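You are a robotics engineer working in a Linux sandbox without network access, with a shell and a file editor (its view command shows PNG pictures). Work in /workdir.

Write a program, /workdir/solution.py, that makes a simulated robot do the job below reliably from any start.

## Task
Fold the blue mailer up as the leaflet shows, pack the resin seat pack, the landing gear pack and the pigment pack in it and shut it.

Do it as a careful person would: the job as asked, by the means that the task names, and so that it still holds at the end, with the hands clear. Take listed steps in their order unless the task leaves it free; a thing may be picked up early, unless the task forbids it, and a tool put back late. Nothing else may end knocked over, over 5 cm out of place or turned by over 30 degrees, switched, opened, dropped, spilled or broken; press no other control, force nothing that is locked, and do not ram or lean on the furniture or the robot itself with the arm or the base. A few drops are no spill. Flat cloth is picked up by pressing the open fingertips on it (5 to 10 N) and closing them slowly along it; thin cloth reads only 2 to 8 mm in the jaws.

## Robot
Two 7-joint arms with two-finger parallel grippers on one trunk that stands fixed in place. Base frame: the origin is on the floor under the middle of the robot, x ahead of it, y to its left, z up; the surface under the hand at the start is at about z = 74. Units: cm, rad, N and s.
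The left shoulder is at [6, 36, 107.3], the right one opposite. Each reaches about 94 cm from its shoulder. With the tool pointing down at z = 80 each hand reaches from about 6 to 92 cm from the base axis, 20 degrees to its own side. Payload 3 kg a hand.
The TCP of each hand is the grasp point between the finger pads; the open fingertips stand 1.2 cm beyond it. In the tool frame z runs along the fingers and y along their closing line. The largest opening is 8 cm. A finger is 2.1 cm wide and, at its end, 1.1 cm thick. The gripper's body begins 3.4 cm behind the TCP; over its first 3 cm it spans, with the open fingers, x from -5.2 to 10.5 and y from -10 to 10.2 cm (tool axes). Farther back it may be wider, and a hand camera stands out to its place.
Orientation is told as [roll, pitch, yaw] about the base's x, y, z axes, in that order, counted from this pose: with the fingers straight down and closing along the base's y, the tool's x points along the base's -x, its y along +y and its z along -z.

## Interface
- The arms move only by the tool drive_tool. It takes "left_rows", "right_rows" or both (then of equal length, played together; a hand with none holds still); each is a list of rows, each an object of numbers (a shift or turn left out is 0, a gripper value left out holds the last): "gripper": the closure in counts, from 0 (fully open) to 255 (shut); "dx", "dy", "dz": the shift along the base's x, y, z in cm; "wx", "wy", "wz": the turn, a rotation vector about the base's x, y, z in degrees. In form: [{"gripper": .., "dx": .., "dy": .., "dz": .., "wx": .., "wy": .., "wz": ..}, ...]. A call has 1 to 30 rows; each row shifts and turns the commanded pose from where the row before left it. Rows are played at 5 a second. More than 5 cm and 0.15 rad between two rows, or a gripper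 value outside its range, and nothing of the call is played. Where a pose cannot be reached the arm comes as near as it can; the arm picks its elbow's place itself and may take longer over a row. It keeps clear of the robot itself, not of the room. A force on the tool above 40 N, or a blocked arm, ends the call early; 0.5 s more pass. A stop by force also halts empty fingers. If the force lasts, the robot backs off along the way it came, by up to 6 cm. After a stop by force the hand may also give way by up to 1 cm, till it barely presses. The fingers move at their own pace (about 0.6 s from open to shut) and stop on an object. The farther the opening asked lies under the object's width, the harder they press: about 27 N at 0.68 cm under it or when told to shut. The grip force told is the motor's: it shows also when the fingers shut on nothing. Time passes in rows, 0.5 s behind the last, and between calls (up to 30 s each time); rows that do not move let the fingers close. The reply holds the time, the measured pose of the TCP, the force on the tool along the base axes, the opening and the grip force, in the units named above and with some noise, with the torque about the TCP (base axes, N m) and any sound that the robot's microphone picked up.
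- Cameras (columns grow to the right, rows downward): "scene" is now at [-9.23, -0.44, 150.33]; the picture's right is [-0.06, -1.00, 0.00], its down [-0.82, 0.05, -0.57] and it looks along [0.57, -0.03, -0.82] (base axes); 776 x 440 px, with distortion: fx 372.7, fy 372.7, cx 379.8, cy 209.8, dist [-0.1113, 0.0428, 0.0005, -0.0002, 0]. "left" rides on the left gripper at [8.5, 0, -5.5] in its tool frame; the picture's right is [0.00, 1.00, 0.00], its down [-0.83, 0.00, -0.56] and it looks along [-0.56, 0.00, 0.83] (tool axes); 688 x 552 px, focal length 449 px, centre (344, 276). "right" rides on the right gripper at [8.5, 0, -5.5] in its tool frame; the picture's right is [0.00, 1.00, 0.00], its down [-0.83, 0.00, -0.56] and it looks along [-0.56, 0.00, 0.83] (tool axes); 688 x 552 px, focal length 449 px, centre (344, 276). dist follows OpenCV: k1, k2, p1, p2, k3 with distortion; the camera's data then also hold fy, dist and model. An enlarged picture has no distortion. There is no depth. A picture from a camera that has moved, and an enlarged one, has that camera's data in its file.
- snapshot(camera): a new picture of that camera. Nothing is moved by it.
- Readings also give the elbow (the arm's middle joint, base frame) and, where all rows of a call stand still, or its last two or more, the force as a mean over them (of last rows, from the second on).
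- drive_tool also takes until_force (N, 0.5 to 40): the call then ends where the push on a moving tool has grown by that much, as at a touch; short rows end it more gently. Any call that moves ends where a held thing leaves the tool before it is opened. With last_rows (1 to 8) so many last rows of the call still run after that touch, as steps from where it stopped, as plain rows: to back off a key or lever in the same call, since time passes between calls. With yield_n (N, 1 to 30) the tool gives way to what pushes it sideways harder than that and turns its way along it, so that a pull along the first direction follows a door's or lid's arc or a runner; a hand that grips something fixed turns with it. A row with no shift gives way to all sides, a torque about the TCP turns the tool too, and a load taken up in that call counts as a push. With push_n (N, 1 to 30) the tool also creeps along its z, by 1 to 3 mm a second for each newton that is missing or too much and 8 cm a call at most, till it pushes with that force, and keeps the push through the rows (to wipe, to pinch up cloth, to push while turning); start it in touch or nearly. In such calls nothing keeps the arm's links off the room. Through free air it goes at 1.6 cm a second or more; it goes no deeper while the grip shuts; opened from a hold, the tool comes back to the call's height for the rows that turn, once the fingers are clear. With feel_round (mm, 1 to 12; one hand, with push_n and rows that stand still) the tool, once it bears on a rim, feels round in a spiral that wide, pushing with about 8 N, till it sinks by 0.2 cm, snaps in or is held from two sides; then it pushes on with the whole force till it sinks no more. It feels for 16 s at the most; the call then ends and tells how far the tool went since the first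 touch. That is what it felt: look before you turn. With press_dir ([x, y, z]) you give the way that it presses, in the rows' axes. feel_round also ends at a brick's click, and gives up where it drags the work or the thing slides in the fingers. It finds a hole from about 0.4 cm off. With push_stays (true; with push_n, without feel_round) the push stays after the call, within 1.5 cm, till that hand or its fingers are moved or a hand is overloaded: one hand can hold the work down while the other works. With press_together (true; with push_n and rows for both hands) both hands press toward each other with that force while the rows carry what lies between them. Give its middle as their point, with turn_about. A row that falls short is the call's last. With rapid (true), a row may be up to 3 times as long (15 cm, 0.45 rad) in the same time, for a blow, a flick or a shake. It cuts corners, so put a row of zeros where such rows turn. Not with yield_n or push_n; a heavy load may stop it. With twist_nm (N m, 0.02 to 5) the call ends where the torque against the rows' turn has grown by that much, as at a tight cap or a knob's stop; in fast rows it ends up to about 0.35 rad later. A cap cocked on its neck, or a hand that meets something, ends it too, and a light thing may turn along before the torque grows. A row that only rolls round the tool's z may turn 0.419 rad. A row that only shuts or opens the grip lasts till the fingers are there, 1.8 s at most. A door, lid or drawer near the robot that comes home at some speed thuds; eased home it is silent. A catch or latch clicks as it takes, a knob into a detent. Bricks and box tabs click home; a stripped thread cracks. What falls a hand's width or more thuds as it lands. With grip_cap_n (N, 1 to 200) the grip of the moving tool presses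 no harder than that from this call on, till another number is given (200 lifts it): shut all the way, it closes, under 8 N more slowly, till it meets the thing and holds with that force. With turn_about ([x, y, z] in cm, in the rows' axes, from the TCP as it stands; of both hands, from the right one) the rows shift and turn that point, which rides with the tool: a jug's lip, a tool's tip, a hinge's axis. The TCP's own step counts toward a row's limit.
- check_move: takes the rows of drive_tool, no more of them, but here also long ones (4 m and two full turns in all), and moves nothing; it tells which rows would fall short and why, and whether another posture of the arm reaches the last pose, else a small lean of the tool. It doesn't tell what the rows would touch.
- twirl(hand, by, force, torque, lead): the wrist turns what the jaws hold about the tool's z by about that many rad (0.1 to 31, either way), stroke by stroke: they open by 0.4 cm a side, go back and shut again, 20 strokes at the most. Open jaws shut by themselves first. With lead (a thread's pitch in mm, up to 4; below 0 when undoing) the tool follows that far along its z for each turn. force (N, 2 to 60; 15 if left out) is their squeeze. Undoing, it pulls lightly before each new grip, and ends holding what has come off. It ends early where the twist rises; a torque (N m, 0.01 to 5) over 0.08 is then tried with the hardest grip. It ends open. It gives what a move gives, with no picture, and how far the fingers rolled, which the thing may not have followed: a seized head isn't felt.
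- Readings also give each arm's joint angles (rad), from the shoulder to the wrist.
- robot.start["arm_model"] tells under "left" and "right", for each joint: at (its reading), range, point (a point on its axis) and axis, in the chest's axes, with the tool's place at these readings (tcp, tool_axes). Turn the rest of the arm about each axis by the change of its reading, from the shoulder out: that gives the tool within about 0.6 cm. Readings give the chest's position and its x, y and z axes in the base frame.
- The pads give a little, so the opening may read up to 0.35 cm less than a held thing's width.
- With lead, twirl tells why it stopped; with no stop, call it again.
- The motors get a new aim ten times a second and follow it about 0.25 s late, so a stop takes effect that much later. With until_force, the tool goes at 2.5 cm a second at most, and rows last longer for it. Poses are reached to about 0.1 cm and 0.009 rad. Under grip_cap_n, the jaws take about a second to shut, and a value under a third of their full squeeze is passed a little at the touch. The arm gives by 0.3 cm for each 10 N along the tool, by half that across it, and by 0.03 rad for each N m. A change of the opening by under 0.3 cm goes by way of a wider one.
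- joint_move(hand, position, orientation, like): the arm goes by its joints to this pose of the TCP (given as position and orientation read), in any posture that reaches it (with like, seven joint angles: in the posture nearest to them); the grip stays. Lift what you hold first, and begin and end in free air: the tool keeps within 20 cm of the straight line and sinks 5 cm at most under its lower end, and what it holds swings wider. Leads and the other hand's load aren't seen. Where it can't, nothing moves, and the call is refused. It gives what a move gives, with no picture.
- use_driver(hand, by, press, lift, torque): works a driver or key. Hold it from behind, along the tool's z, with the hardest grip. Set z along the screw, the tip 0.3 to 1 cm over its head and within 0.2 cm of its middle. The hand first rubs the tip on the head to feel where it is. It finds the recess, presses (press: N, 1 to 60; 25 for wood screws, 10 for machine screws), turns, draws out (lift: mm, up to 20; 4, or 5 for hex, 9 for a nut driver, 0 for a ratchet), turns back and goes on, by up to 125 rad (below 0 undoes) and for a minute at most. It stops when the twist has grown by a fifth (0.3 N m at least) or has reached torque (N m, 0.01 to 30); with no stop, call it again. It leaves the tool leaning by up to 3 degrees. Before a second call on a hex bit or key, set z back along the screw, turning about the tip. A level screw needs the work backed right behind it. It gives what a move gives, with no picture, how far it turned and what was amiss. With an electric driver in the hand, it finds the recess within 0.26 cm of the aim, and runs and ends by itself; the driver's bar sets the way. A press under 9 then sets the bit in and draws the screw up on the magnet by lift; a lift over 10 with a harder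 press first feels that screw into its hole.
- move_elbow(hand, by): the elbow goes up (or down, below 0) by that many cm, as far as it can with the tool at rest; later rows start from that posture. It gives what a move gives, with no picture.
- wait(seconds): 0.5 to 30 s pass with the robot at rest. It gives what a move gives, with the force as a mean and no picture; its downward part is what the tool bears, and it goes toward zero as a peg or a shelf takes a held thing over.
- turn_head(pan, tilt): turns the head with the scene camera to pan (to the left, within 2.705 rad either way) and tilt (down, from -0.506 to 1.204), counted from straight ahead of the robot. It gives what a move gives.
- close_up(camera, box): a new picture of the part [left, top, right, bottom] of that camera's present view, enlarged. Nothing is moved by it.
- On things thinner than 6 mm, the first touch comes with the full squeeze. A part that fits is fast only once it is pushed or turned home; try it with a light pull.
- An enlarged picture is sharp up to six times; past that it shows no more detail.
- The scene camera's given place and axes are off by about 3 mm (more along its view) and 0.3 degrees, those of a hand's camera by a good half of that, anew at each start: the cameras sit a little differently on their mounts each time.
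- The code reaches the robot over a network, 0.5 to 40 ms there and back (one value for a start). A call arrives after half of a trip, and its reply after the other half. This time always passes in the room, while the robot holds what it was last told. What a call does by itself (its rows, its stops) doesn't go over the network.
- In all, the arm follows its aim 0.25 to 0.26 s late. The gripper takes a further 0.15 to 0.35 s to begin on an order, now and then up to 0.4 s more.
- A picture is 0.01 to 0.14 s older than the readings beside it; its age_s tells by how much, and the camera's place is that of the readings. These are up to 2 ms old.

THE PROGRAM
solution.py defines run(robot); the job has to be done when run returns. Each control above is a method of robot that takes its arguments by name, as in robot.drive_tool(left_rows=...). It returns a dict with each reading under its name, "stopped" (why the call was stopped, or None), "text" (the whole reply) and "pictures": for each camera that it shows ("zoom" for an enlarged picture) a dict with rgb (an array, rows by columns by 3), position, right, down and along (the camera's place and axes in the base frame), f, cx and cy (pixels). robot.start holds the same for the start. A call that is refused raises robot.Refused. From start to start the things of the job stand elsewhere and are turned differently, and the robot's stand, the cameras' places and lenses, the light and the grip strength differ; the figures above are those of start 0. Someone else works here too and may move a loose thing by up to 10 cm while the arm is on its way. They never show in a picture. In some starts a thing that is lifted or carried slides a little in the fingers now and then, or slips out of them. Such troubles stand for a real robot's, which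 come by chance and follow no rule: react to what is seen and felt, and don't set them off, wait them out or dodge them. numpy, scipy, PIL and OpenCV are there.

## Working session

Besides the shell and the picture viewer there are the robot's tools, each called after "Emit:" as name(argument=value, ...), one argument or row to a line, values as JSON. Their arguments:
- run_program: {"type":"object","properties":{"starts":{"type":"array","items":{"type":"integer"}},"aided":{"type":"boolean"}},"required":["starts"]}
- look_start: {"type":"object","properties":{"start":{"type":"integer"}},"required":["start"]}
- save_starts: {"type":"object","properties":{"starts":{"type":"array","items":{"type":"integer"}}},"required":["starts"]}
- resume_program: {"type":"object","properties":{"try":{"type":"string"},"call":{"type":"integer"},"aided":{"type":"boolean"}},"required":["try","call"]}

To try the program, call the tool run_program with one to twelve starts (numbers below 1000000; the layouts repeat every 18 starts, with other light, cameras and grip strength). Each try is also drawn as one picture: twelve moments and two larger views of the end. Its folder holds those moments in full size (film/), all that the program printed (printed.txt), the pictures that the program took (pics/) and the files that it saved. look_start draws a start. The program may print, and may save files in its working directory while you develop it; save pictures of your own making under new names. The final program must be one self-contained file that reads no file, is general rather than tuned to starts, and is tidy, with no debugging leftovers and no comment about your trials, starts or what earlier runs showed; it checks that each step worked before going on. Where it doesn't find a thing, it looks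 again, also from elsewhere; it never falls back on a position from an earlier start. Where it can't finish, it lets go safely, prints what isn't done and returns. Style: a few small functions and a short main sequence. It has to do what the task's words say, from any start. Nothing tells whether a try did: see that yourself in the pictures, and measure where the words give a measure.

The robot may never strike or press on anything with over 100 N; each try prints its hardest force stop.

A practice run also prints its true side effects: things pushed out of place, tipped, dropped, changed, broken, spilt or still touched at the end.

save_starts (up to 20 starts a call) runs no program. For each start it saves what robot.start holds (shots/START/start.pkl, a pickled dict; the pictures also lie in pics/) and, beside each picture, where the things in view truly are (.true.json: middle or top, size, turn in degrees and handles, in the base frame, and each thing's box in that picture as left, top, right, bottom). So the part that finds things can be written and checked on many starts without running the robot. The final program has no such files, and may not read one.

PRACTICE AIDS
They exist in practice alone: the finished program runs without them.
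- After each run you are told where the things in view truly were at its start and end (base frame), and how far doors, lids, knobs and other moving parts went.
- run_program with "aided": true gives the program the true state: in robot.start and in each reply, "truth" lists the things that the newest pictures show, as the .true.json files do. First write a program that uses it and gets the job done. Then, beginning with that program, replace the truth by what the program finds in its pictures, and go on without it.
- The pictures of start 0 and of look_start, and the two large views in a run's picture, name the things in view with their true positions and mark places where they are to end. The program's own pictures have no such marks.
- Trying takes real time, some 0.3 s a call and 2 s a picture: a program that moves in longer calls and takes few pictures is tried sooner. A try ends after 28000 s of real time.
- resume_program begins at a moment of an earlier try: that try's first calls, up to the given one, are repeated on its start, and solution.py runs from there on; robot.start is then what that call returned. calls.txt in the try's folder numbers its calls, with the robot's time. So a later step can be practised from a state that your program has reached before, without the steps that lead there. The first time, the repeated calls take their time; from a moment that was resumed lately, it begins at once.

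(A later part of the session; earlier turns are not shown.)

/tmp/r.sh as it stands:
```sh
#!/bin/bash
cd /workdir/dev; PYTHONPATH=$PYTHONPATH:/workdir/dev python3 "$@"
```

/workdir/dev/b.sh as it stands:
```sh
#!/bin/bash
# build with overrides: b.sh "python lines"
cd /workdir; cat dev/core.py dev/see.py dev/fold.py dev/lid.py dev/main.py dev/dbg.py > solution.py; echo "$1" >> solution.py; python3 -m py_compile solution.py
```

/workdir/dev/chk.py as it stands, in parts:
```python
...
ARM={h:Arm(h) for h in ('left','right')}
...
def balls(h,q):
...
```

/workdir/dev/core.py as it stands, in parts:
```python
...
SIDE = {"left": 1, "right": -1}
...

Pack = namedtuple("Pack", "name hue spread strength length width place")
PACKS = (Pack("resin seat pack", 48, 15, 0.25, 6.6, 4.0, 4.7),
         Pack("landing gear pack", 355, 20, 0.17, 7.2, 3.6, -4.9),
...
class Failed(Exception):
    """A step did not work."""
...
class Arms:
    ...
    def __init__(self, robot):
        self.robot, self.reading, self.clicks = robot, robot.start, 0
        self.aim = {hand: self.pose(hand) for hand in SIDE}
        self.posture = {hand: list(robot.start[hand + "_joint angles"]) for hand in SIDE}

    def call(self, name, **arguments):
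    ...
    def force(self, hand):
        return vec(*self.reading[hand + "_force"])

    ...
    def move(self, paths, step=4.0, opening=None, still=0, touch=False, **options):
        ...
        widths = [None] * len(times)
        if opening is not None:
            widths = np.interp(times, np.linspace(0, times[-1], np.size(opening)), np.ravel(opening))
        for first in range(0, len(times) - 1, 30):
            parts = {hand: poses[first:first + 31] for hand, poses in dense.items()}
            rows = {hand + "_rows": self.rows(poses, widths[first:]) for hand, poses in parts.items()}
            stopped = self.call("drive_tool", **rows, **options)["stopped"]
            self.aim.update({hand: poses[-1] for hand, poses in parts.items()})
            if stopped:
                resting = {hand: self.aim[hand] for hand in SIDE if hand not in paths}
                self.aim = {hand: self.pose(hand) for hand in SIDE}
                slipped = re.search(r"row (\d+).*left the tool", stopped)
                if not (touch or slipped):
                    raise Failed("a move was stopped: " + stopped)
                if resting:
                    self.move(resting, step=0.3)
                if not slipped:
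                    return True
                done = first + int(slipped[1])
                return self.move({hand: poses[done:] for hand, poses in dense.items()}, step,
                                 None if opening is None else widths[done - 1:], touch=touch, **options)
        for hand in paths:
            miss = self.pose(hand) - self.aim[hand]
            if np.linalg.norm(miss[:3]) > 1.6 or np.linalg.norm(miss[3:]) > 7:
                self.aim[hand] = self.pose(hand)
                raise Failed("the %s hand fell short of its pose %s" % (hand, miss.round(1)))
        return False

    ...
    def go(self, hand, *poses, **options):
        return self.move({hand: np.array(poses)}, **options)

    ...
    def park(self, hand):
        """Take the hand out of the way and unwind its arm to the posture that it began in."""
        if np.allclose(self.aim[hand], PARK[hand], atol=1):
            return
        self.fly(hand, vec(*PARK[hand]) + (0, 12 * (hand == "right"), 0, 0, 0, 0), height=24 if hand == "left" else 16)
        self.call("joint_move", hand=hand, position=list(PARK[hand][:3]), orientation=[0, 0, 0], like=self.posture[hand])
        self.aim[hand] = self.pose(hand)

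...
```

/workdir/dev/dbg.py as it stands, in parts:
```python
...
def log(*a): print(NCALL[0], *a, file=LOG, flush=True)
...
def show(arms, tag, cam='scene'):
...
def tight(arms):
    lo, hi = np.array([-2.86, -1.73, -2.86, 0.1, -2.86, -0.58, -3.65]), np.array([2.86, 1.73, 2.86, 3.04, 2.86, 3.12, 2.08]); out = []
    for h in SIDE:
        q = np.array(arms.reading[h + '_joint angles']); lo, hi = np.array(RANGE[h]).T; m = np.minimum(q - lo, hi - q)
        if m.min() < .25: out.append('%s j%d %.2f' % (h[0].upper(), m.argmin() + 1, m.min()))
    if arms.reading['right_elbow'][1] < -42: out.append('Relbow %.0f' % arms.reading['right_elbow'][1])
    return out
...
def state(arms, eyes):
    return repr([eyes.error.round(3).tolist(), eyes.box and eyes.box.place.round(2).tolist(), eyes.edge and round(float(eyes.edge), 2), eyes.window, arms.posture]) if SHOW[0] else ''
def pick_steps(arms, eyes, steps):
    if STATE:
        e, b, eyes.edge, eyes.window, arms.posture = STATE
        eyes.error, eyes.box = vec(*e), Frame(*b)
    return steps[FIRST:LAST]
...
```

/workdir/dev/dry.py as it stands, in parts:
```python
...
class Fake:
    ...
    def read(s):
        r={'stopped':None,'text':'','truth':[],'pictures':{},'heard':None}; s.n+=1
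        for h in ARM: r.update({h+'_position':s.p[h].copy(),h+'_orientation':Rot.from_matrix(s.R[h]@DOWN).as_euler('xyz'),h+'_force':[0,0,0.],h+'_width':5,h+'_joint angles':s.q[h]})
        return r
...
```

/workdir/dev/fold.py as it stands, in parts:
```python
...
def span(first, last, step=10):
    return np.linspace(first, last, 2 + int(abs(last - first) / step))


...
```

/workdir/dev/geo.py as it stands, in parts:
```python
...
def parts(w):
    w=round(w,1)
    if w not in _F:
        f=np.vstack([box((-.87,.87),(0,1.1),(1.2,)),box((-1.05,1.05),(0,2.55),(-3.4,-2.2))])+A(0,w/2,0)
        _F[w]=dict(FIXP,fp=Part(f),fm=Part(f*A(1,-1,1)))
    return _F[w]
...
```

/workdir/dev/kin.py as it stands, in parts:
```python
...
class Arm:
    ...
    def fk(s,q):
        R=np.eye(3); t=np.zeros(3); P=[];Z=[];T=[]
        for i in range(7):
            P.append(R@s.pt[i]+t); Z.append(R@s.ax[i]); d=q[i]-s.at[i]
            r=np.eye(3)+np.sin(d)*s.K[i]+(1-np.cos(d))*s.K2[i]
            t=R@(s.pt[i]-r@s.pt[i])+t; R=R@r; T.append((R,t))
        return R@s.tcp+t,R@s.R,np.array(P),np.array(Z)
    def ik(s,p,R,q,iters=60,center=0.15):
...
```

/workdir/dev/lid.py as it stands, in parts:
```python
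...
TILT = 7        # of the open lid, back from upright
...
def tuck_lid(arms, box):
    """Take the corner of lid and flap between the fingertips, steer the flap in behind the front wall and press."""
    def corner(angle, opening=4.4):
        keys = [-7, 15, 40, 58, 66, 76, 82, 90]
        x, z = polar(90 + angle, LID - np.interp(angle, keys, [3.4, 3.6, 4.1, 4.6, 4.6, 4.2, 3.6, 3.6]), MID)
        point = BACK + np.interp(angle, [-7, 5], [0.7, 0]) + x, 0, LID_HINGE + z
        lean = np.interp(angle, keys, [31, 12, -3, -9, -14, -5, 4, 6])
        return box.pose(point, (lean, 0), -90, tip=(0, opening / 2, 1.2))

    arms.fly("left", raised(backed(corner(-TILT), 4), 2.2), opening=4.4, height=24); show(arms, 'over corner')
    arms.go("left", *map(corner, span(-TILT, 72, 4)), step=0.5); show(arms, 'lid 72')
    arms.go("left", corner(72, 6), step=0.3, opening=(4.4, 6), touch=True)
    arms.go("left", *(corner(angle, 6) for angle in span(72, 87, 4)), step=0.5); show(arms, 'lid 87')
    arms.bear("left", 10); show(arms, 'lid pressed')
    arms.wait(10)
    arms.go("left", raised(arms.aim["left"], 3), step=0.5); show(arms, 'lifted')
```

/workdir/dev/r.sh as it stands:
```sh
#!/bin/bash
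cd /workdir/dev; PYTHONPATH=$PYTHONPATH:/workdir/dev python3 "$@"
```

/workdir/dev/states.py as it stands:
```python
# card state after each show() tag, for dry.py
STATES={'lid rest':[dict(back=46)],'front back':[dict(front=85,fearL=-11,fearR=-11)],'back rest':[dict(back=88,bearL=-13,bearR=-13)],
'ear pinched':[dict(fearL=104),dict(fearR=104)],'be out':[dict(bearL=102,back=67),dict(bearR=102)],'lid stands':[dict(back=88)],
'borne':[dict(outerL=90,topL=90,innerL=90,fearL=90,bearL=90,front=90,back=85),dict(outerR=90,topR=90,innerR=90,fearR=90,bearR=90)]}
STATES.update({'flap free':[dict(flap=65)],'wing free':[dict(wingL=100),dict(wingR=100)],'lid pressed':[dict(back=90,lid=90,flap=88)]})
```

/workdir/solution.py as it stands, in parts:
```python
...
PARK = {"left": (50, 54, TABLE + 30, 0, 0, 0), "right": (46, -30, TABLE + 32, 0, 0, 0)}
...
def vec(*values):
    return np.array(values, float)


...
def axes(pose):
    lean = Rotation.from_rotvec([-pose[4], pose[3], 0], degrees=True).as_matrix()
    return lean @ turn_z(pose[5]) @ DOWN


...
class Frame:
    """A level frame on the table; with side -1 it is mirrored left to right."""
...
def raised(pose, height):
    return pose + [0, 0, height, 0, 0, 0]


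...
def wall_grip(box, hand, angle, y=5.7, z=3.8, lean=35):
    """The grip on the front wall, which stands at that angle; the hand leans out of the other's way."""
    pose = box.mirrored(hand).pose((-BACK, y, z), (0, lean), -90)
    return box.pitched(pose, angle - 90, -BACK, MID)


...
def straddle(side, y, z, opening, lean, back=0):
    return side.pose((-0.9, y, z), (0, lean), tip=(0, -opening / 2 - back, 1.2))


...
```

```bash
cd /workdir; cat > /tmp/lib2.py <<'E'
import sys; sys.path.insert(0,'/workdir/dev')
from chk import *
from scipy.optimize import least_squares
from scipy.spatial.transform import Rotation as Rot
np.set_printoptions(precision=2,suppress=True,linewidth=200)
import os; os.chdir('/tmp')
G={}; exec(open('/workdir/solution.py').read(),G); globals().update({k:v for k,v in G.items() if not k.startswith('__')})
def follow(h,poses,q=None):
    a=ARM[h]; cur=vec(*PARK[h]); q=a.ik(cur[:3],axes(cur),a.at if q is None else q,40,.03)[0]
    for p in poses:
        for s in np.linspace(0,1,9)[1:]:
            x=cur+(p-cur)*s; q,e=a.ik(x[:3],axes(x),q,10,0.03)
        cur=p
    return q
def gap2(pl,ql,wl,pr,qr,wr):
    bl,br=balls('left',ql),balls('right',qr)
    D=np.linalg.norm(bl[:,None,:3]-br[None,:,:3],axis=2)-bl[:,3,None]-br[None,:,3]; i,j=np.unravel_index(D.argmin(),D.shape)
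    d={'aa %d %d'%(i,j):D.min()}
    for n,b,po,w in (('Larm',bl,pr,wr),('Rarm',br,pl,wl)):
        P=np.vstack([pa.pts for k,pa in parts(w).items() if k!='link6'])@axes(po).T+po[:3]
        D=np.linalg.norm(b[:,None,:3]-P[None],axis=2)-b[:,3,None]; d[n+' %d'%(D.argmin()//len(P))]=D.min()
    return ' '.join('%s: %.1f;'%kv for kv in d.items())
E
cat > /tmp/a.py <<'E'
exec(open('/tmp/lib2.py').read())
def case(place=(51,30,14),y=5.7,z=3.8,lean=35,ll=0,ql0=None,qr0=None,yaw=0):
    box=Frame(*place); pr=wall_grip(box,'right',90,y,z,lean); qr=follow('right',[raised(pr,15),pr],qr0)
    pl=straddle(box,6.6,1.8,4.4,ll); ql=follow('left',[raised(pl,15),pl],ql0)
    print(place,y,z,lean,ll,'|',gap2(pl,ql,4.4,pr,qr,.3),ql,qr,ARM['left'].fk(ql)[2][3],ARM['right'].fk(qr)[2][3])
case(); case(y=7.5); case(lean=41,z=4.4); case(ll=5)
for p in ((51,30,4),(51,30,24),(57,30,14),(51,36,14),(51,24,14)): case(p)
case(ql0=vec(.57,-.3,-.92,2.35,-.28,1,-.17)); case(ql0=vec(-2.12,.71,1.88,2.31,-.73,1.2,.16));case(ql0=vec(-1.17,-.25,.76,2.35,.2,.98,-.55))
case(qr0=vec(.66,-.48,-.48,2.53,-.25,1.06,.35)); case(qr0=vec(-.66,-.58,.75,2.52,.43,1.11,-.2))
b=balls('left',ARM['left'].at); print(len(b))
E
/tmp/r.sh /tmp/a.py
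```

```text
(51, 30, 14) 5.7 3.8 35 0 | aa 5 5: 1.0; Larm 5: 5.9; Rarm 29: 10.4; [ 0.04  0.35 -0.07  2.62  0.13  0.17  0.09] [ 0.58  0.88  0.4   1.7   0.67  0.34 -1.63] [ 24.6   35.8  134.11] [ 28.67 -17.41 121.65]
(51, 30, 14) 7.5 3.8 35 0 | aa 5 5: 2.3; Larm 5: 7.4; Rarm 29: 12.1; [ 0.04  0.35 -0.07  2.62  0.13  0.17  0.09] [ 0.56  0.85  0.39  1.74  0.72  0.35 -1.69] [ 24.6   35.8  134.11] [ 28.68 -18.06 122.44]
(51, 30, 14) 5.7 4.4 41 0 | aa 5 5: 1.9; Larm 5: 6.7; Rarm 30: 11.6; [ 0.04  0.35 -0.07  2.62  0.13  0.17  0.09] [ 0.57  0.87  0.41  1.7   0.93  0.37 -1.88] [ 24.6   35.8  134.11] [ 28.73 -17.69 121.91]
(51, 30, 14) 5.7 3.8 35 5 | aa 5 5: 1.1; Larm 5: 5.6; Rarm 29: 11.2; [ 0.03  0.36 -0.02  2.6   0.53  0.18 -0.27] [ 0.58  0.88  0.4   1.7   0.67  0.34 -1.63] [ 24.86  35.68 133.93] [ 28.67 -17.41 121.65]
(51, 30, 4) 5.7 3.8 35 0 | aa 5 5: 1.3; Larm 5: 4.6; Rarm 30: 10.4; [ 0.05  0.37 -0.08  2.57  0.15  0.2  -0.1 ] [ 0.58  0.88  0.45  1.76  0.66  0.16 -1.47] [ 25.18  35.7  133.7 ] [ 28.28 -17.04 121.76]
(51, 30, 24) 5.7 3.8 35 0 | aa 5 5: 2.2; Larm 5: 7.6; Rarm 30: 10.4; [ 0.03  0.33 -0.05  2.66  0.11  0.15  0.3 ] [ 0.56  0.9   0.37  1.61  0.61  0.52 -1.73] [ 24.07  35.84 134.47] [ 29.4  -17.7  120.83]
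(57, 30, 14) 5.7 3.8 35 0 | aa 5 5: 1.6; Larm 5: 6.0; Rarm 30: 10.4; [ 0.06  0.44 -0.09  2.43  0.13  0.28  0.1 ] [ 0.54  0.97  0.38  1.51  0.54  0.46 -1.56] [ 26.89  35.43 132.37] [ 30.54 -17.79 118.77]
(51, 36, 14) 5.7 3.8 35 0 | aa 5 5: 1.9; Larm 5: 4.6; Rarm 30: 10.4; [-0.04  0.36 -0.11  2.59  0.21  0.19 -0.11] [ 0.64  1.    0.41  1.49  0.45  0.38 -1.4 ] [ 24.87  37.65 133.87] [ 28.71 -15.06 117.86]
(51, 24, 14) 5.7 3.8 35 0 | aa 5 5: 1.6; Larm 5: 7.6; Rarm 30: 10.4; [ 0.12  0.35 -0.02  2.62  0.05  0.17  0.3 ] [ 0.54  0.76  0.36  1.86  0.9   0.35 -1.87] [ 24.5   33.94 134.1 ] [ 28.   -19.36 124.75]
(51, 30, 14) 5.7 3.8 35 0 | aa 6 5: -0.5; Larm 5: 3.6; Rarm 29: 10.4; [ 0.49  0.4  -0.41  2.58  0.69  0.25 -0.32] [ 0.58  0.88  0.4   1.7   0.67  0.34 -1.63] [ 24.59  29.75 133.38] [ 28.67 -17.41 121.65]
(51, 30, 14) 5.7 3.8 35 0 | aa 5 5: 11.1; Larm 30: 10.7; Rarm 29: 10.4; [-1.14  0.62  0.88  2.51 -1.2   0.51  1.03] [ 0.58  0.88  0.4   1.7   0.67  0.34 -1.63] [ 21.25  54.04 129.82] [ 28.67 -17.41 121.65]
(51, 30, 14) 5.7 3.8 35 0 | aa 5 5: 8.9; Larm 30: 10.7; Rarm 29: 10.4; [-0.81  0.46  0.58  2.55 -0.9   0.32  0.84] [ 0.58  0.88  0.4   1.7   0.67  0.34 -1.63] [ 23.17  47.43 132.59] [ 28.67 -17.41 121.65]
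(51, 30, 14) 5.7 3.8 35 0 | aa 6 5: -0.6; Larm 5: 5.9; Rarm 30: 10.4; [ 0.04  0.35 -0.07  2.62  0.13  0.17  0.09] [ 1.07  0.85 -0.19  1.64  1.26  0.61 -1.9 ] [ 24.6   35.8  134.11] [ 21.25 -11.25 122.14]
(51, 30, 14) 5.7 3.8 35 0 | aa 5 5: 6.6; Larm 5: 5.9; Rarm 30: 10.4; [ 0.04  0.35 -0.07  2.62  0.13  0.17  0.09] [ 0.22  1.06  0.75  1.73 -0.24  0.27 -1.02] [ 24.6   35.8  134.11] [ 34.61 -23.88 117.32]
42
```

```bash
cd /workdir; (ALL=1 python3 dev/dry.py 7 'like=self.posture[hand]=>like={"left":[-2.12,0.71,1.88,2.31,-0.73,1.2,0.16],"right":[0.09,-0.43,0.06,2.54,0.03,1.03,0.13]}[hand]' > /tmp/d1 &  ALL=1 python3 dev/dry.py 8 'like=self.posture[hand]=>like={"left":[-2.12,0.71,1.88,2.31,-0.73,1.2,0.16],"right":[-0.34,-0.47,0.46,2.53,0.23,1.05,-0.04]}[hand]' > /tmp/d2; wait); cat /tmp/d1 /tmp/d2
```

```text
7 bring_to_edge/slide rleaf 1.48 @726;
7 stand_front/fold_front_wall rtable -0.97 body@506; hh -1.33 body/body@509;
7 stand_back/carry rsing 0.22 @744;
7 stand_back/fold_back_ear lsing 0.00 @597;
7 form_right/fold_back_ear rsing 0.00 @597;
7 form_right/fold_front_ear rsing 0.05 @522;
7 put_in/pick rsing 0.22 @759; rleaf 1.12 @759;
7 put_in/stow rleaf 1.68 @768;
7 turn_flap/fold_flap lcard -0.18 body/flap row 16/17@664;
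7 hold_front/take_front rsing 0.09 @484;
7 turn_left_wing/hold_front rsing 0.09 @489;
7 turn_left_wing/let_go rsing 0.09 @493;
7 calls 278 time 694
8 stand_front/fold_front_wall rtable -0.97 body@506; hh -1.33 body/body@509; rsing 0.20 @511;
8 fold_front_wall/press_on rsing 0.19 @551;
8 carry/take_front rsing 0.03 @484;
8 stand_back/carry rsing 0.02 @744;
8 stand_back/fold_back_ear lsing 0.00 @595;
8 form_right/fold_back_ear rsing 0.04 @595;
8 form_right/fold_front_ear rsing 0.16 @522;
8 turn_flap/fold_flap lcard -0.18 body/flap row 16/17@664;
8 hold_front/take_front rsing 0.01 @484;
8 turn_left_wing/hold_front rsing 0.01 @489;
8 turn_left_wing/let_go rsing 0.00 @494;
8 calls 277 time 685
```

```bash
cd /workdir; python3 - <<'E'
p='dev/core.py'; s=open(p).read()
s=s.replace('''
Pack = namedtuple''','''POSTURE = {"left": (-2.1, 0.7, 1.9, 2.3, -0.7, 1.2, 0.2),       # elbow out, which keeps the two wrists apart
           "right": (0.1, -0.4, 0.1, 2.5, 0.0, 1.0, 0.1)}

Pack = namedtuple''')
s=s.replace('''        self.posture = {hand: list(robot.start[hand + "_joint angles"]) for hand in SIDE}\n''','')
s=s.replace("like=self.posture[hand]","like=list(POSTURE[hand])")
s=s.replace("unwind its arm to the posture that it began in","unwind its arm")
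s=s.replace('''raise Failed("the %s hand fell short of its pose %s" % (hand, miss.round(1)))''','''log(miss, self.reading['text']); raise Failed("the %s hand fell short of its pose" % hand)''')
s=s.replace('''            if stopped:
''','''            if stopped:
                log(stopped[:90], self.force('left'), self.force('right'))
''')
open(p,'w').write(s)
p='dev/dbg.py'; s=open(p).read()
s=s.replace(", eyes.window, arms.posture])",", eyes.window])").replace("eyes.window, arms.posture = STATE","eyes.window = STATE")
s=s.replace("    if arms.reading['right_elbow']","        if abs(q[5]) < .12: out.append(h[0].upper() + 'sing')\n    out.append('e%d' % arms.reading['left_elbow'][1])\n    if arms.reading['right_elbow']")
open(p,'w').write(s)
p='dev/lid.py'; s=open(p).read()
s=s.replace('''    arms.go("left", *map(corner, span(-TILT, 72, 4)), step=0.5); show(arms, 'lid 72')
    arms.go("left", corner(72, 6), step=0.3, opening=(4.4, 6), touch=True)
    arms.go("left", *(corner(angle, 6) for angle in span(72, 87, 4)), step=0.5); show(arms, 'lid 87')
''','''    arms.go("left", *map(corner, span(-TILT, 66, 4)), step=0.5, grip_cap_n=8); show(arms, 'lid 66')
    arms.go("left", *map(corner, span(66, 72, 4)), step=0.5); show(arms, 'lid 72')
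    arms.go("left", *map(corner, span(72, 78, 4)), step=0.5); show(arms, 'lid 78')
    arms.go("left", *map(corner, span(78, 87, 4)), step=0.5); show(arms, 'lid 87')
''')
open(p,'w').write(s)
E
dev/b.sh ""
```

```text
(no output)
```

Emit:
run_program(
  starts=[7,3,0,8,14,1],
  aided=true,
)

```text
start 7: the program ran to its end; ended at 42 s after 23 calls; force stops 1, the hardest at 40 N; side effects: none; picture: runs/088_start7/film.png
truly, at the start (base frame, cm): blue mailer middle [54.1, 9.5, 74.1], turned -32.0 degrees; resin seat pack middle [49.3, -18.5, 75.2], turned 43.0 degrees; blue mailer inside top [54.4, 9.8, 74.3], turned -32.0 degrees; landing gear pack middle [54.4, -23.5, 75.2], turned 46.0 degrees; pigment pack middle [59.6, -28.6, 75.2], turned 49.0 degrees; blue mailer left outer wall middle [43.3, 16.3, 74.1], turned to -0.0 degrees (shut 90.0, open 0.0); blue mailer left back ear middle [48.4, 22.4, 74.1], turned to 0.0 degrees (shut 90.0, open 0.0); blue mailer back wall middle [58.4, 16.3, 74.1], turned to -0.0 degrees (shut 90.0, open 0.0); blue mailer left wall top middle [40.6, 18.0, 74.1], turned to -0.0 degrees (shut 90.0, open 0.0); blue mailer left front ear middle [40.0, 9.0, 74.1], turned to -0.0 degrees (shut 90.0, open 0.0); blue mailer front wall middle [49.9, 2.7, 74.1], turned to 0.0 degrees (shut 90.0, open 0.0); blue mailer left inner wall middle [37.9, 19.7, 74.1], turned to -0.0 degrees (shut 90.0, open 0.0); blue mailer left lid wing middle [53.5, 28.8, 74.1], turned to 0.0 degrees (shut 90.0, open 0.0); blue mailer lid middle [62.6, 23.0, 74.1], turned to -0.0 degrees (shut 90.0, open 0.0); blue mailer right back ear middle [68.3, 10.0, 74.1], turned to 0.0 degrees (shut 90.0, open 0.0); blue mailer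 right outer wall middle [65.0, 2.7, 74.1], turned to -0.0 degrees (shut 90.0, open 0.0)
truly, at the end (base frame, cm): blue mailer middle [51.8, 11.5, 74.2], turned -40.0 degrees; resin seat pack middle [49.3, -18.5, 75.2], turned 43.0 degrees; blue mailer inside top [52.1, 11.8, 74.3], turned -40.0 degrees; landing gear pack middle [54.4, -23.5, 75.2], turned 46.0 degrees; pigment pack middle [59.6, -28.6, 75.2], turned 49.0 degrees; blue mailer right front ear middle [55.7, -2.1, 74.2], turned to 0.0 degrees (shut 90.0, open 0.0); blue mailer left back ear middle [47.9, 25.1, 74.2], turned to -0.0 degrees (shut 90.0, open 0.0); blue mailer left wall top middle [39.6, 21.8, 74.2], turned to -0.0 degrees (shut 90.0, open 0.0); blue mailer right wall top middle [64.0, 1.2, 74.2], turned to -0.0 degrees (shut 90.0, open 0.0); blue mailer left outer wall middle [42.1, 19.7, 74.2], turned to 0.0 degrees (shut 90.0, open 0.0); blue mailer right outer wall middle [61.6, 3.2, 74.2], turned to -0.0 degrees (shut 90.0, open 0.0); blue mailer left inner wall middle [37.2, 23.8, 74.2], turned to -0.0 degrees (shut 90.0, open 0.0); blue mailer right inner wall middle [66.4, -0.9, 74.2], turned to -0.0 degrees (shut 90.0, open 0.0); blue mailer left lid wing middle [53.8, 30.6, 74.2], turned to 0.0 degrees (shut 90.0, open 0.0); blue mailer left front ear middle [37.7, 13.0, 74.2], turned to 0.0 degrees (shut 90.0, open 0.0); blue mailer right back ear middle [65.9, 9.9, 74.2], turned to 0.0 degrees (shut 90.0, open 0.0)
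truly, parts that move: blue mailer left outer wall turns from 90 (shut) to 0 (open) degrees: -0 at the start, -0 to -0 on the way, 0 at the end; blue mailer left back ear turns from 90 (shut) to 0 (open) degrees: 0 at the start, 0 to 0 on the way, -0 at the end; blue mailer back wall turns from 90 (shut) to 0 (open) degrees: -0 at the start, -0 to -0 on the way, -0 at the end; blue mailer left wall top turns from 90 (shut) to 0 (open) degrees: -0 at the start, -0 to -0 on the way, -0 at the end; blue mailer left front ear turns from 90 (shut) to 0 (open) degrees: -0 at the start, -0 to -0 on the way, 0 at the end; blue mailer front wall turns from 90 (shut) to 0 (open) degrees: 0 at the start, 0 to 0 on the way, 0 at the end; blue mailer left inner wall turns from 90 (shut) to 0 (open) degrees: -0 at the start, -0 to -0 on the way, -0 at the end; blue mailer left lid wing turns from 90 (shut) to 0 (open) degrees: 0 at the start, 0 to 0 on the way, 0 at the end
Trouble: a move was stopped: stopped in row 10 (left hand): the force on the tool passed its limit at 40 N (the readings are from after the stop); the commanded pose is now the measured one

start 3: the program ran to its end; ended at 304 s after 157 calls; force stops 0; side effects: mailer front is still touched; picture: runs/088_start3/film.png
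truly, at the start (base frame, cm): blue mailer middle [40.3, 23.2, 74.1], turned -101.0 degrees; resin seat pack middle [43.9, -17.6, 75.2], turned 12.0 degrees; blue mailer inside top [40.7, 23.2, 74.3], turned -101.0 degrees; landing gear pack middle [45.8, -24.6, 75.2], turned 15.0 degrees; pigment pack middle [47.6, -31.6, 75.2], turned 18.0 degrees; blue mailer back wall middle [48.2, 21.7, 74.1], turned to -0.0 degrees (shut 90.0, open 0.0); blue mailer lid middle [55.9, 20.3, 74.1], turned to -0.0 degrees (shut 90.0, open 0.0); blue mailer left back ear middle [50.2, 33.3, 74.1], turned to 0.0 degrees (shut 90.0, open 0.0); blue mailer left outer wall middle [42.6, 35.8, 74.1], turned to -0.0 degrees (shut 90.0, open 0.0); blue mailer right back ear middle [45.9, 10.2, 74.1], turned to 0.0 degrees (shut 90.0, open 0.0); blue mailer front wall middle [32.4, 24.7, 74.1], turned to 0.0 degrees (shut 90.0, open 0.0); blue mailer left lid wing middle [58.0, 30.9, 74.1], turned to 0.0 degrees (shut 90.0, open 0.0); blue mailer right outer wall middle [37.9, 10.7, 74.1], turned to -0.0 degrees (shut 90.0, open 0.0); blue mailer left wall top middle [43.2, 39.0, 74.1], turned to -0.0 degrees (shut 90.0, open 0.0); spares tray middle [45.8, -24.6, 74.4], turned 15.0 degrees; blue mailer right lid wing middle [54.0, 9.7, 74.1], turned to 0.0 degrees (shut 90.0, open 0.0)
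truly, at the end (base frame, cm): blue mailer middle [51.5, 30.2, 74.2], turned -76.0 degrees; resin seat pack middle [43.9, -17.6, 75.2], turned 12.0 degrees; blue mailer inside top [51.9, 30.3, 74.3], turned -76.0 degrees; landing gear pack middle [45.8, -24.6, 75.2], turned 15.0 degrees; pigment pack middle [47.6, -31.6, 75.2], turned 18.0 degrees; blue mailer right front ear middle [48.6, 17.5, 76.9], turned to -12.0 degrees (shut 90.0, open 0.0); blue mailer front wall middle [46.3, 28.9, 77.0], turned to 85.8 degrees (shut 90.0, open 0.0); blue mailer left front ear middle [43.0, 40.2, 76.9], turned to -12.0 degrees (shut 90.0, open 0.0); blue mailer right outer wall middle [54.5, 17.8, 74.2], turned to 0.1 degrees (shut 90.0, open 0.0); blue mailer right wall top middle [55.3, 14.7, 74.2], turned to -0.1 degrees (shut 90.0, open 0.0); blue mailer back wall middle [57.5, 31.7, 76.9], turned to 69.5 degrees (shut 90.0, open 0.0); blue mailer right back ear middle [60.7, 20.4, 76.5], turned to -14.3 degrees (shut 90.0, open 0.0); blue mailer right inner wall middle [56.0, 11.6, 74.2], turned to 0.3 degrees (shut 90.0, open 0.0); blue mailer left outer wall middle [48.4, 42.6, 74.2], turned to 0.2 degrees (shut 90.0, open 0.0); blue mailer left wall top middle [47.7, 45.7, 74.2], turned to 0.1 degrees (shut 90.0, open 0.0); blue mailer right lid wing middle [62.6, 21.8, 84.3], turned to 0.0 degrees (shut 90.0, open 0.0)
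truly, parts that move: blue mailer back wall turns from 90 (shut) to 0 (open) degrees: -0 at the start, -0.2 to 148.8 on the way, 69.5 at the end; blue mailer lid turns from 90 (shut) to 0 (open) degrees: -0 at the start, -0 to 8.8 on the way, 0.8 at the end; blue mailer left back ear turns from 90 (shut) to 0 (open) degrees: 0 at the start, -30.9 to 172 on the way, 102.8 at the end; blue mailer left outer wall turns from 90 (shut) to 0 (open) degrees: -0 at the start, -0 to 0.3 on the way, 0.2 at the end; blue mailer right back ear turns from 90 (shut) to 0 (open) degrees: 0 at the start, -30.9 to 0 on the way, -14.3 at the end; blue mailer front wall turns from 90 (shut) to 0 (open) degrees: 0 at the start, -9.3 to 145.9 on the way, 85.8 at the end; blue mailer left lid wing turns from 90 (shut) to 0 (open) degrees: 0 at the start, -2.8 to 0 on the way, -1.2 at the end; blue mailer right outer wall turns from 90 (shut) to 0 (open) degrees: -0 at the start, -0.8 to 0.2 on the way, 0.1 at the end
Trouble: the left hand fell short of its pose

start 0: the program ran to its end; ended at 133 s after 82 calls; force stops 1, the hardest at 40 N; side effects: mailer is still touched; picture: runs/088_start0/film.png
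truly, at the start (base frame, cm): blue mailer middle [44.9, 16.3, 74.1], turned -112.0 degrees; resin seat pack middle [46.3, -14.7, 75.2], turned -36.0 degrees; blue mailer inside top [45.2, 16.1, 74.3], turned -112.0 degrees; landing gear pack middle [42.4, -20.7, 75.2], turned -33.0 degrees; pigment pack middle [38.5, -26.7, 75.2], turned -30.0 degrees; blue mailer back wall middle [52.4, 13.3, 74.1], turned to -0.0 degrees (shut 90.0, open 0.0); blue mailer left outer wall middle [49.6, 28.1, 74.1], turned to -0.0 degrees (shut 90.0, open 0.0); spares tray middle [42.4, -20.7, 74.4], turned -33.0 degrees; blue mailer left back ear middle [56.6, 24.2, 74.1], turned to 0.0 degrees (shut 90.0, open 0.0); blue mailer front wall middle [37.4, 19.3, 74.1], turned to 0.0 degrees (shut 90.0, open 0.0); blue mailer left wall top middle [50.9, 31.1, 74.1], turned to -0.0 degrees (shut 90.0, open 0.0); blue mailer left front ear middle [41.9, 30.1, 74.1], turned to -0.0 degrees (shut 90.0, open 0.0); blue mailer lid middle [59.7, 10.3, 74.1], turned to -0.0 degrees (shut 90.0, open 0.0); blue mailer left inner wall middle [52.0, 34.0, 74.1], turned to -0.0 degrees (shut 90.0, open 0.0); blue mailer left lid wing middle [63.7, 20.3, 74.1], turned to 0.0 degrees (shut 90.0, open 0.0); blue mailer right outer wall middle [40.1, 4.5, 74.1], turned to -0.0 degrees (shut 90.0, open 0.0)
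truly, at the end (base frame, cm): blue mailer middle [35.8, 20.5, 74.1], turned -91.0 degrees; resin seat pack middle [46.3, -14.7, 75.2], turned -36.0 degrees; blue mailer inside top [36.2, 20.5, 74.3], turned -91.0 degrees; landing gear pack middle [42.4, -20.7, 75.2], turned -33.0 degrees; pigment pack middle [38.5, -26.7, 75.2], turned -30.0 degrees; blue mailer front wall middle [27.7, 20.7, 74.2], turned to -0.0 degrees (shut 90.0, open 0.0); blue mailer back wall middle [43.0, 20.4, 76.2], turned to 44.0 degrees (shut 90.0, open 0.0); blue mailer right front ear middle [27.6, 8.9, 74.2], turned to 0.9 degrees (shut 90.0, open 0.0); blue mailer left outer wall middle [36.0, 33.3, 74.2], turned to 0.1 degrees (shut 90.0, open 0.0); blue mailer left back ear middle [43.1, 32.1, 76.1], turned to 0.0 degrees (shut 90.0, open 0.0); blue mailer right outer wall middle [35.5, 7.8, 74.2], turned to 0.3 degrees (shut 90.0, open 0.0); blue mailer left front ear middle [28.1, 32.4, 74.2], turned to 0.1 degrees (shut 90.0, open 0.0); blue mailer left wall top middle [36.1, 36.5, 74.2], turned to 0.1 degrees (shut 90.0, open 0.0); blue mailer lid middle [48.7, 20.3, 81.7], turned to 0.4 degrees (shut 90.0, open 0.0); blue mailer right wall top middle [35.4, 4.5, 74.2], turned to 0.0 degrees (shut 90.0, open 0.0); blue mailer left lid wing middle [48.9, 31.1, 81.7], turned to -1.3 degrees (shut 90.0, open 0.0)
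truly, parts that move: blue mailer back wall turns from 90 (shut) to 0 (open) degrees: -0 at the start, -0.9 to 88.6 on the way, 44 at the end; blue mailer left outer wall turns from 90 (shut) to 0 (open) degrees: -0 at the start, -0.1 to 0.1 on the way, 0.1 at the end; blue mailer left back ear turns from 90 (shut) to 0 (open) degrees: 0 at the start, 0 to 0 on the way, 0 at the end; blue mailer front wall turns from 90 (shut) to 0 (open) degrees: 0 at the start, -6.8 to 0 on the way, -0 at the end; blue mailer left wall top turns from 90 (shut) to 0 (open) degrees: -0 at the start, -0 to 0.1 on the way, 0.1 at the end; blue mailer left front ear turns from 90 (shut) to 0 (open) degrees: -0 at the start, -0 to 0.1 on the way, 0.1 at the end; blue mailer lid turns from 90 (shut) to 0 (open) degrees: -0 at the start, -0 to 9.1 on the way, 0.4 at the end; blue mailer left inner wall turns from 90 (shut) to 0 (open) degrees: -0 at the start, -0 to -0 on the way, -0 at the end
Trouble: a move was stopped: stopped in row 4 (left hand): the force on the tool passed its limit at 40 N (the readings are from after the stop) (hand on the other arm); the commanded pose is now the measured one

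start 8: the program ran to its end; ended at 810 s after 475 calls; force stops 0; side effects: none; picture: runs/088_start8/film.png
truly, at the start (base frame, cm): blue mailer middle [61.4, 19.6, 74.1], turned -102.0 degrees; resin seat pack middle [60.3, -16.3, 75.2], turned 57.0 degrees; blue mailer inside top [61.8, 19.5, 74.3], turned -102.0 degrees; landing gear pack middle [66.6, -19.9, 75.2], turned 60.0 degrees; pigment pack middle [72.8, -23.6, 75.2], turned 63.0 degrees; blue mailer front wall middle [53.5, 21.3, 74.1], turned to 0.0 degrees (shut 90.0, open 0.0); blue mailer right front ear middle [51.2, 9.8, 74.1], turned to -0.0 degrees (shut 90.0, open 0.0); blue mailer right outer wall middle [58.7, 7.2, 74.1], turned to -0.0 degrees (shut 90.0, open 0.0); blue mailer left front ear middle [56.1, 32.8, 74.1], turned to -0.0 degrees (shut 90.0, open 0.0); blue mailer back wall middle [69.3, 17.9, 74.1], turned to -0.0 degrees (shut 90.0, open 0.0); blue mailer right wall top middle [58.0, 4.0, 74.1], turned to -0.0 degrees (shut 90.0, open 0.0); blue mailer left outer wall middle [64.1, 32.1, 74.1], turned to -0.0 degrees (shut 90.0, open 0.0); blue mailer right back ear middle [66.6, 6.5, 74.1], turned to 0.0 degrees (shut 90.0, open 0.0); blue mailer right inner wall middle [57.3, 0.9, 74.1], turned to -0.0 degrees (shut 90.0, open 0.0); blue mailer left wall top middle [64.8, 35.2, 74.1], turned to -0.0 degrees (shut 90.0, open 0.0); blue mailer left back ear middle [71.6, 29.4, 74.1], turned to 0.0 degrees (shut 90.0, open 0.0)
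truly, at the end (base frame, cm): blue mailer middle [57.5, 30.1, 74.1], turned -97.0 degrees; resin seat pack middle [58.2, 35.0, 75.1], turned -7.0 degrees; blue mailer inside top [57.9, 30.0, 74.3], turned -97.0 degrees; landing gear pack middle [57.0, 25.3, 75.1], turned -7.0 degrees; pigment pack middle [57.0, 30.1, 75.1], turned -6.0 degrees; blue mailer left wall top middle [58.6, 39.5, 80.0], turned to 80.9 degrees (shut 90.0, open 0.0); blue mailer left outer wall middle [58.6, 39.8, 77.1], turned to 89.6 degrees (shut 90.0, open 0.0); blue mailer left lid wing middle [58.6, 38.5, 77.6], turned to 94.9 degrees (shut 90.0, open 0.0); blue mailer left inner wall middle [58.6, 39.1, 77.2], turned to 98.3 degrees (shut 90.0, open 0.0); blue mailer lid middle [57.5, 30.1, 79.7], turned to 91.4 degrees (shut 90.0, open 0.0); blue mailer front wall middle [52.3, 30.7, 77.0], turned to 89.1 degrees (shut 90.0, open 0.0); blue mailer tuck flap middle [52.6, 30.6, 76.9], turned to 88.1 degrees (shut 90.0, open 0.0); blue mailer back wall middle [62.5, 29.5, 77.1], turned to 91.2 degrees (shut 90.0, open 0.0); spares tray middle [66.5, -19.9, 74.4], turned 60.0 degrees; blue mailer right wall top middle [56.4, 20.6, 80.0], turned to 83.1 degrees (shut 90.0, open 0.0); blue mailer right lid wing middle [56.6, 21.5, 77.6], turned to 93.6 degrees (shut 90.0, open 0.0)
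truly, parts that move: blue mailer front wall turns from 90 (shut) to 0 (open) degrees: 0 at the start, -8.6 to 145.6 on the way, 89.1 at the end; blue mailer right front ear turns from 90 (shut) to 0 (open) degrees: -0 at the start, -25.7 to 172 on the way, 89.5 at the end; blue mailer right outer wall turns from 90 (shut) to 0 (open) degrees: -0 at the start, -0.3 to 90.5 on the way, 89.6 at the end; blue mailer left front ear turns from 90 (shut) to 0 (open) degrees: -0 at the start, -25.7 to 172 on the way, 89.5 at the end; blue mailer back wall turns from 90 (shut) to 0 (open) degrees: -0 at the start, -0.2 to 145.5 on the way, 91.2 at the end; blue mailer right wall top turns from 90 (shut) to 0 (open) degrees: -0 at the start, -0.6 to 86.2 on the way, 83.1 at the end; blue mailer left outer wall turns from 90 (shut) to 0 (open) degrees: -0 at the start, -0 to 90.4 on the way, 89.6 at the end; blue mailer right back ear turns from 90 (shut) to 0 (open) degrees: 0 at the start, -21.6 to 163.7 on the way, 89.5 at the end
The mailer is folded, packed and shut.

start 14: the program ran to its end; ended at 41 s after 23 calls; force stops 1, the hardest at 40 N; side effects: mailer left back ear is still touched; picture: runs/088_start14/film.png
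truly, at the start (base frame, cm): blue mailer middle [55.0, 15.7, 74.1], turned -54.0 degrees; resin seat pack middle [53.3, -33.9, 75.2], turned 155.0 degrees; blue mailer inside top [55.3, 15.9, 74.3], turned -54.0 degrees; landing gear pack middle [56.0, -27.3, 75.2], turned 158.0 degrees; pigment pack middle [58.7, -20.6, 75.2], turned 161.0 degrees; spares tray middle [56.0, -27.3, 74.4], turned 158.0 degrees; blue mailer back wall middle [61.5, 20.4, 74.1], turned to -0.0 degrees (shut 90.0, open 0.0); blue mailer front wall middle [48.4, 11.0, 74.1], turned to 0.0 degrees (shut 90.0, open 0.0); blue mailer right outer wall middle [62.4, 5.4, 74.1], turned to -0.0 degrees (shut 90.0, open 0.0); blue mailer right back ear middle [68.2, 10.8, 74.1], turned to 0.0 degrees (shut 90.0, open 0.0); blue mailer right front ear middle [55.4, 1.6, 74.1], turned to -0.0 degrees (shut 90.0, open 0.0); blue mailer right wall top middle [64.3, 2.7, 74.1], turned to -0.0 degrees (shut 90.0, open 0.0); blue mailer lid middle [67.9, 25.0, 74.1], turned to -0.0 degrees (shut 90.0, open 0.0); blue mailer left outer wall middle [47.5, 26.1, 74.1], turned to -0.0 degrees (shut 90.0, open 0.0); blue mailer left back ear middle [54.5, 29.9, 74.1], turned to 0.0 degrees (shut 90.0, open 0.0); blue mailer right inner wall middle [66.1, 0.2, 74.1], turned to -0.0 degrees (shut 90.0, open 0.0)
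truly, at the end (base frame, cm): blue mailer middle [53.9, 16.9, 74.2], turned -60.0 degrees; resin seat pack middle [53.3, -33.9, 75.2], turned 155.0 degrees; blue mailer inside top [54.3, 17.1, 74.3], turned -60.0 degrees; landing gear pack middle [56.0, -27.3, 75.2], turned 158.0 degrees; pigment pack middle [58.7, -20.6, 75.2], turned 161.0 degrees; blue mailer right front ear middle [53.0, 2.8, 74.2], turned to 0.0 degrees (shut 90.0, open 0.0); blue mailer left back ear middle [54.9, 31.0, 74.2], turned to -0.0 degrees (shut 90.0, open 0.0); blue mailer left wall top middle [45.9, 30.7, 74.2], turned to -0.0 degrees (shut 90.0, open 0.0); blue mailer right wall top middle [62.0, 3.1, 74.2], turned to -0.0 degrees (shut 90.0, open 0.0); blue mailer left outer wall middle [47.5, 27.9, 74.2], turned to 0.0 degrees (shut 90.0, open 0.0); blue mailer right outer wall middle [60.3, 5.9, 74.2], turned to 0.0 degrees (shut 90.0, open 0.0); blue mailer left inner wall middle [44.3, 33.4, 74.2], turned to -0.0 degrees (shut 90.0, open 0.0); blue mailer right inner wall middle [63.6, 0.4, 74.2], turned to -0.0 degrees (shut 90.0, open 0.0); blue mailer left lid wing middle [62.3, 34.3, 74.2], turned to 0.0 degrees (shut 90.0, open 0.0); blue mailer left front ear middle [41.2, 23.1, 74.2], turned to 0.0 degrees (shut 90.0, open 0.0); blue mailer front wall middle [47.0, 12.9, 74.2], turned to -0.0 degrees (shut 90.0, open 0.0)
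truly, parts that move: blue mailer back wall turns from 90 (shut) to 0 (open) degrees: -0 at the start, -0 to -0 on the way, -0 at the end; blue mailer front wall turns from 90 (shut) to 0 (open) degrees: 0 at the start, 0 to 0 on the way, -0 at the end; blue mailer right outer wall turns from 90 (shut) to 0 (open) degrees: -0 at the start, -0 to -0 on the way, 0 at the end; blue mailer right back ear turns from 90 (shut) to 0 (open) degrees: 0 at the start, 0 to 0 on the way, 0 at the end; blue mailer right front ear turns from 90 (shut) to 0 (open) degrees: -0 at the start, -0 to 0.1 on the way, 0 at the end; blue mailer right wall top turns from 90 (shut) to 0 (open) degrees: -0 at the start, -0 to -0 on the way, -0 at the end; blue mailer lid turns from 90 (shut) to 0 (open) degrees: -0 at the start, -0 to -0 on the way, -0 at the end; blue mailer left outer wall turns from 90 (shut) to 0 (open) degrees: -0 at the start, -0 to -0 on the way, 0 at the end
Trouble: a move was stopped: stopped in row 7 (left hand): the force on the tool passed its limit at 40 N (the readings are from after the stop); the commanded pose is now the measured one

start 1: the program ran to its end; ended at 44 s after 23 calls; force stops 1, the hardest at 40 N; side effects: none; picture: runs/088_start1/film.png
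truly, at the start (base frame, cm): blue mailer middle [59.6, 5.2, 74.1], turned -106.0 degrees; resin seat pack middle [65.7, -21.7, 75.2], turned -1.0 degrees; blue mailer inside top [60.0, 5.0, 74.3], turned -106.0 degrees; landing gear pack middle [66.0, -28.9, 75.2], turned 2.0 degrees; pigment pack middle [66.2, -36.1, 75.2], turned 5.0 degrees; spares tray middle [66.0, -28.9, 74.4], turned 2.0 degrees; blue mailer front wall middle [51.9, 7.4, 74.1], turned to 0.0 degrees (shut 90.0, open 0.0); blue mailer right front ear middle [48.8, -3.9, 74.1], turned to -0.0 degrees (shut 90.0, open 0.0); blue mailer right inner wall middle [54.3, -13.2, 74.1], turned to -0.0 degrees (shut 90.0, open 0.0); blue mailer right outer wall middle [56.1, -7.1, 74.1], turned to -0.0 degrees (shut 90.0, open 0.0); blue mailer left front ear middle [55.3, 18.6, 74.1], turned to -0.0 degrees (shut 90.0, open 0.0); blue mailer right wall top middle [55.2, -10.2, 74.1], turned to -0.0 degrees (shut 90.0, open 0.0); blue mailer right back ear middle [64.0, -8.3, 74.1], turned to 0.0 degrees (shut 90.0, open 0.0); blue mailer left outer wall middle [63.2, 17.4, 74.1], turned to -0.0 degrees (shut 90.0, open 0.0); blue mailer back wall middle [67.4, 2.9, 74.1], turned to -0.0 degrees (shut 90.0, open 0.0); blue mailer right lid wing middle [72.0, -9.7, 74.1], turned to 0.0 degrees (shut 90.0, open 0.0)
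truly, at the end (base frame, cm): blue mailer middle [58.3, 9.7, 74.2], turned -102.0 degrees; resin seat pack middle [65.7, -21.7, 75.2], turned -1.0 degrees; blue mailer inside top [58.7, 9.6, 74.3], turned -102.0 degrees; landing gear pack middle [66.0, -28.9, 75.2], turned 2.0 degrees; pigment pack middle [66.2, -36.1, 75.2], turned 5.0 degrees; blue mailer right front ear middle [48.1, -0.1, 74.2], turned to 0.0 degrees (shut 90.0, open 0.0); blue mailer left back ear middle [68.5, 19.5, 74.2], turned to 0.0 degrees (shut 90.0, open 0.0); blue mailer left wall top middle [61.6, 25.4, 74.2], turned to 0.1 degrees (shut 90.0, open 0.0); blue mailer right wall top middle [54.9, -5.9, 74.2], turned to 0.0 degrees (shut 90.0, open 0.0); blue mailer left outer wall middle [61.0, 22.2, 74.2], turned to -0.0 degrees (shut 90.0, open 0.0); blue mailer left inner wall middle [62.3, 28.4, 74.2], turned to 0.0 degrees (shut 90.0, open 0.0); blue mailer right outer wall middle [55.6, -2.7, 74.2], turned to 0.1 degrees (shut 90.0, open 0.0); blue mailer right inner wall middle [54.2, -9.0, 74.2], turned to 0.0 degrees (shut 90.0, open 0.0); blue mailer left lid wing middle [76.2, 16.9, 74.2], turned to 0.0 degrees (shut 90.0, open 0.0); blue mailer left front ear middle [53.0, 22.9, 74.2], turned to 0.0 degrees (shut 90.0, open 0.0); blue mailer right back ear middle [63.5, -3.4, 74.2], turned to 0.1 degrees (shut 90.0, open 0.0)
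truly, parts that move: blue mailer front wall turns from 90 (shut) to 0 (open) degrees: 0 at the start, 0 to 0 on the way, 0 at the end; blue mailer right front ear turns from 90 (shut) to 0 (open) degrees: -0 at the start, -0 to -0 on the way, 0 at the end; blue mailer right inner wall turns from 90 (shut) to 0 (open) degrees: -0 at the start, -0 to -0 on the way, 0 at the end; blue mailer right outer wall turns from 90 (shut) to 0 (open) degrees: -0 at the start, -0 to 0.1 on the way, 0.1 at the end; blue mailer left front ear turns from 90 (shut) to 0 (open) degrees: -0 at the start, -0 to -0 on the way, 0 at the end; blue mailer right wall top turns from 90 (shut) to 0 (open) degrees: -0 at the start, -0 to -0 on the way, 0 at the end; blue mailer right back ear turns from 90 (shut) to 0 (open) degrees: 0 at the start, 0 to 0.1 on the way, 0.1 at the end; blue mailer left outer wall turns from 90 (shut) to 0 (open) degrees: -0 at the start, -0 to -0 on the way, -0 at the end
Trouble: a move was stopped: stopped in row 10 (right hand): the force on the tool passed its limit at 40 N (the readings are from after the stop); the commanded pose is now the measured one
```

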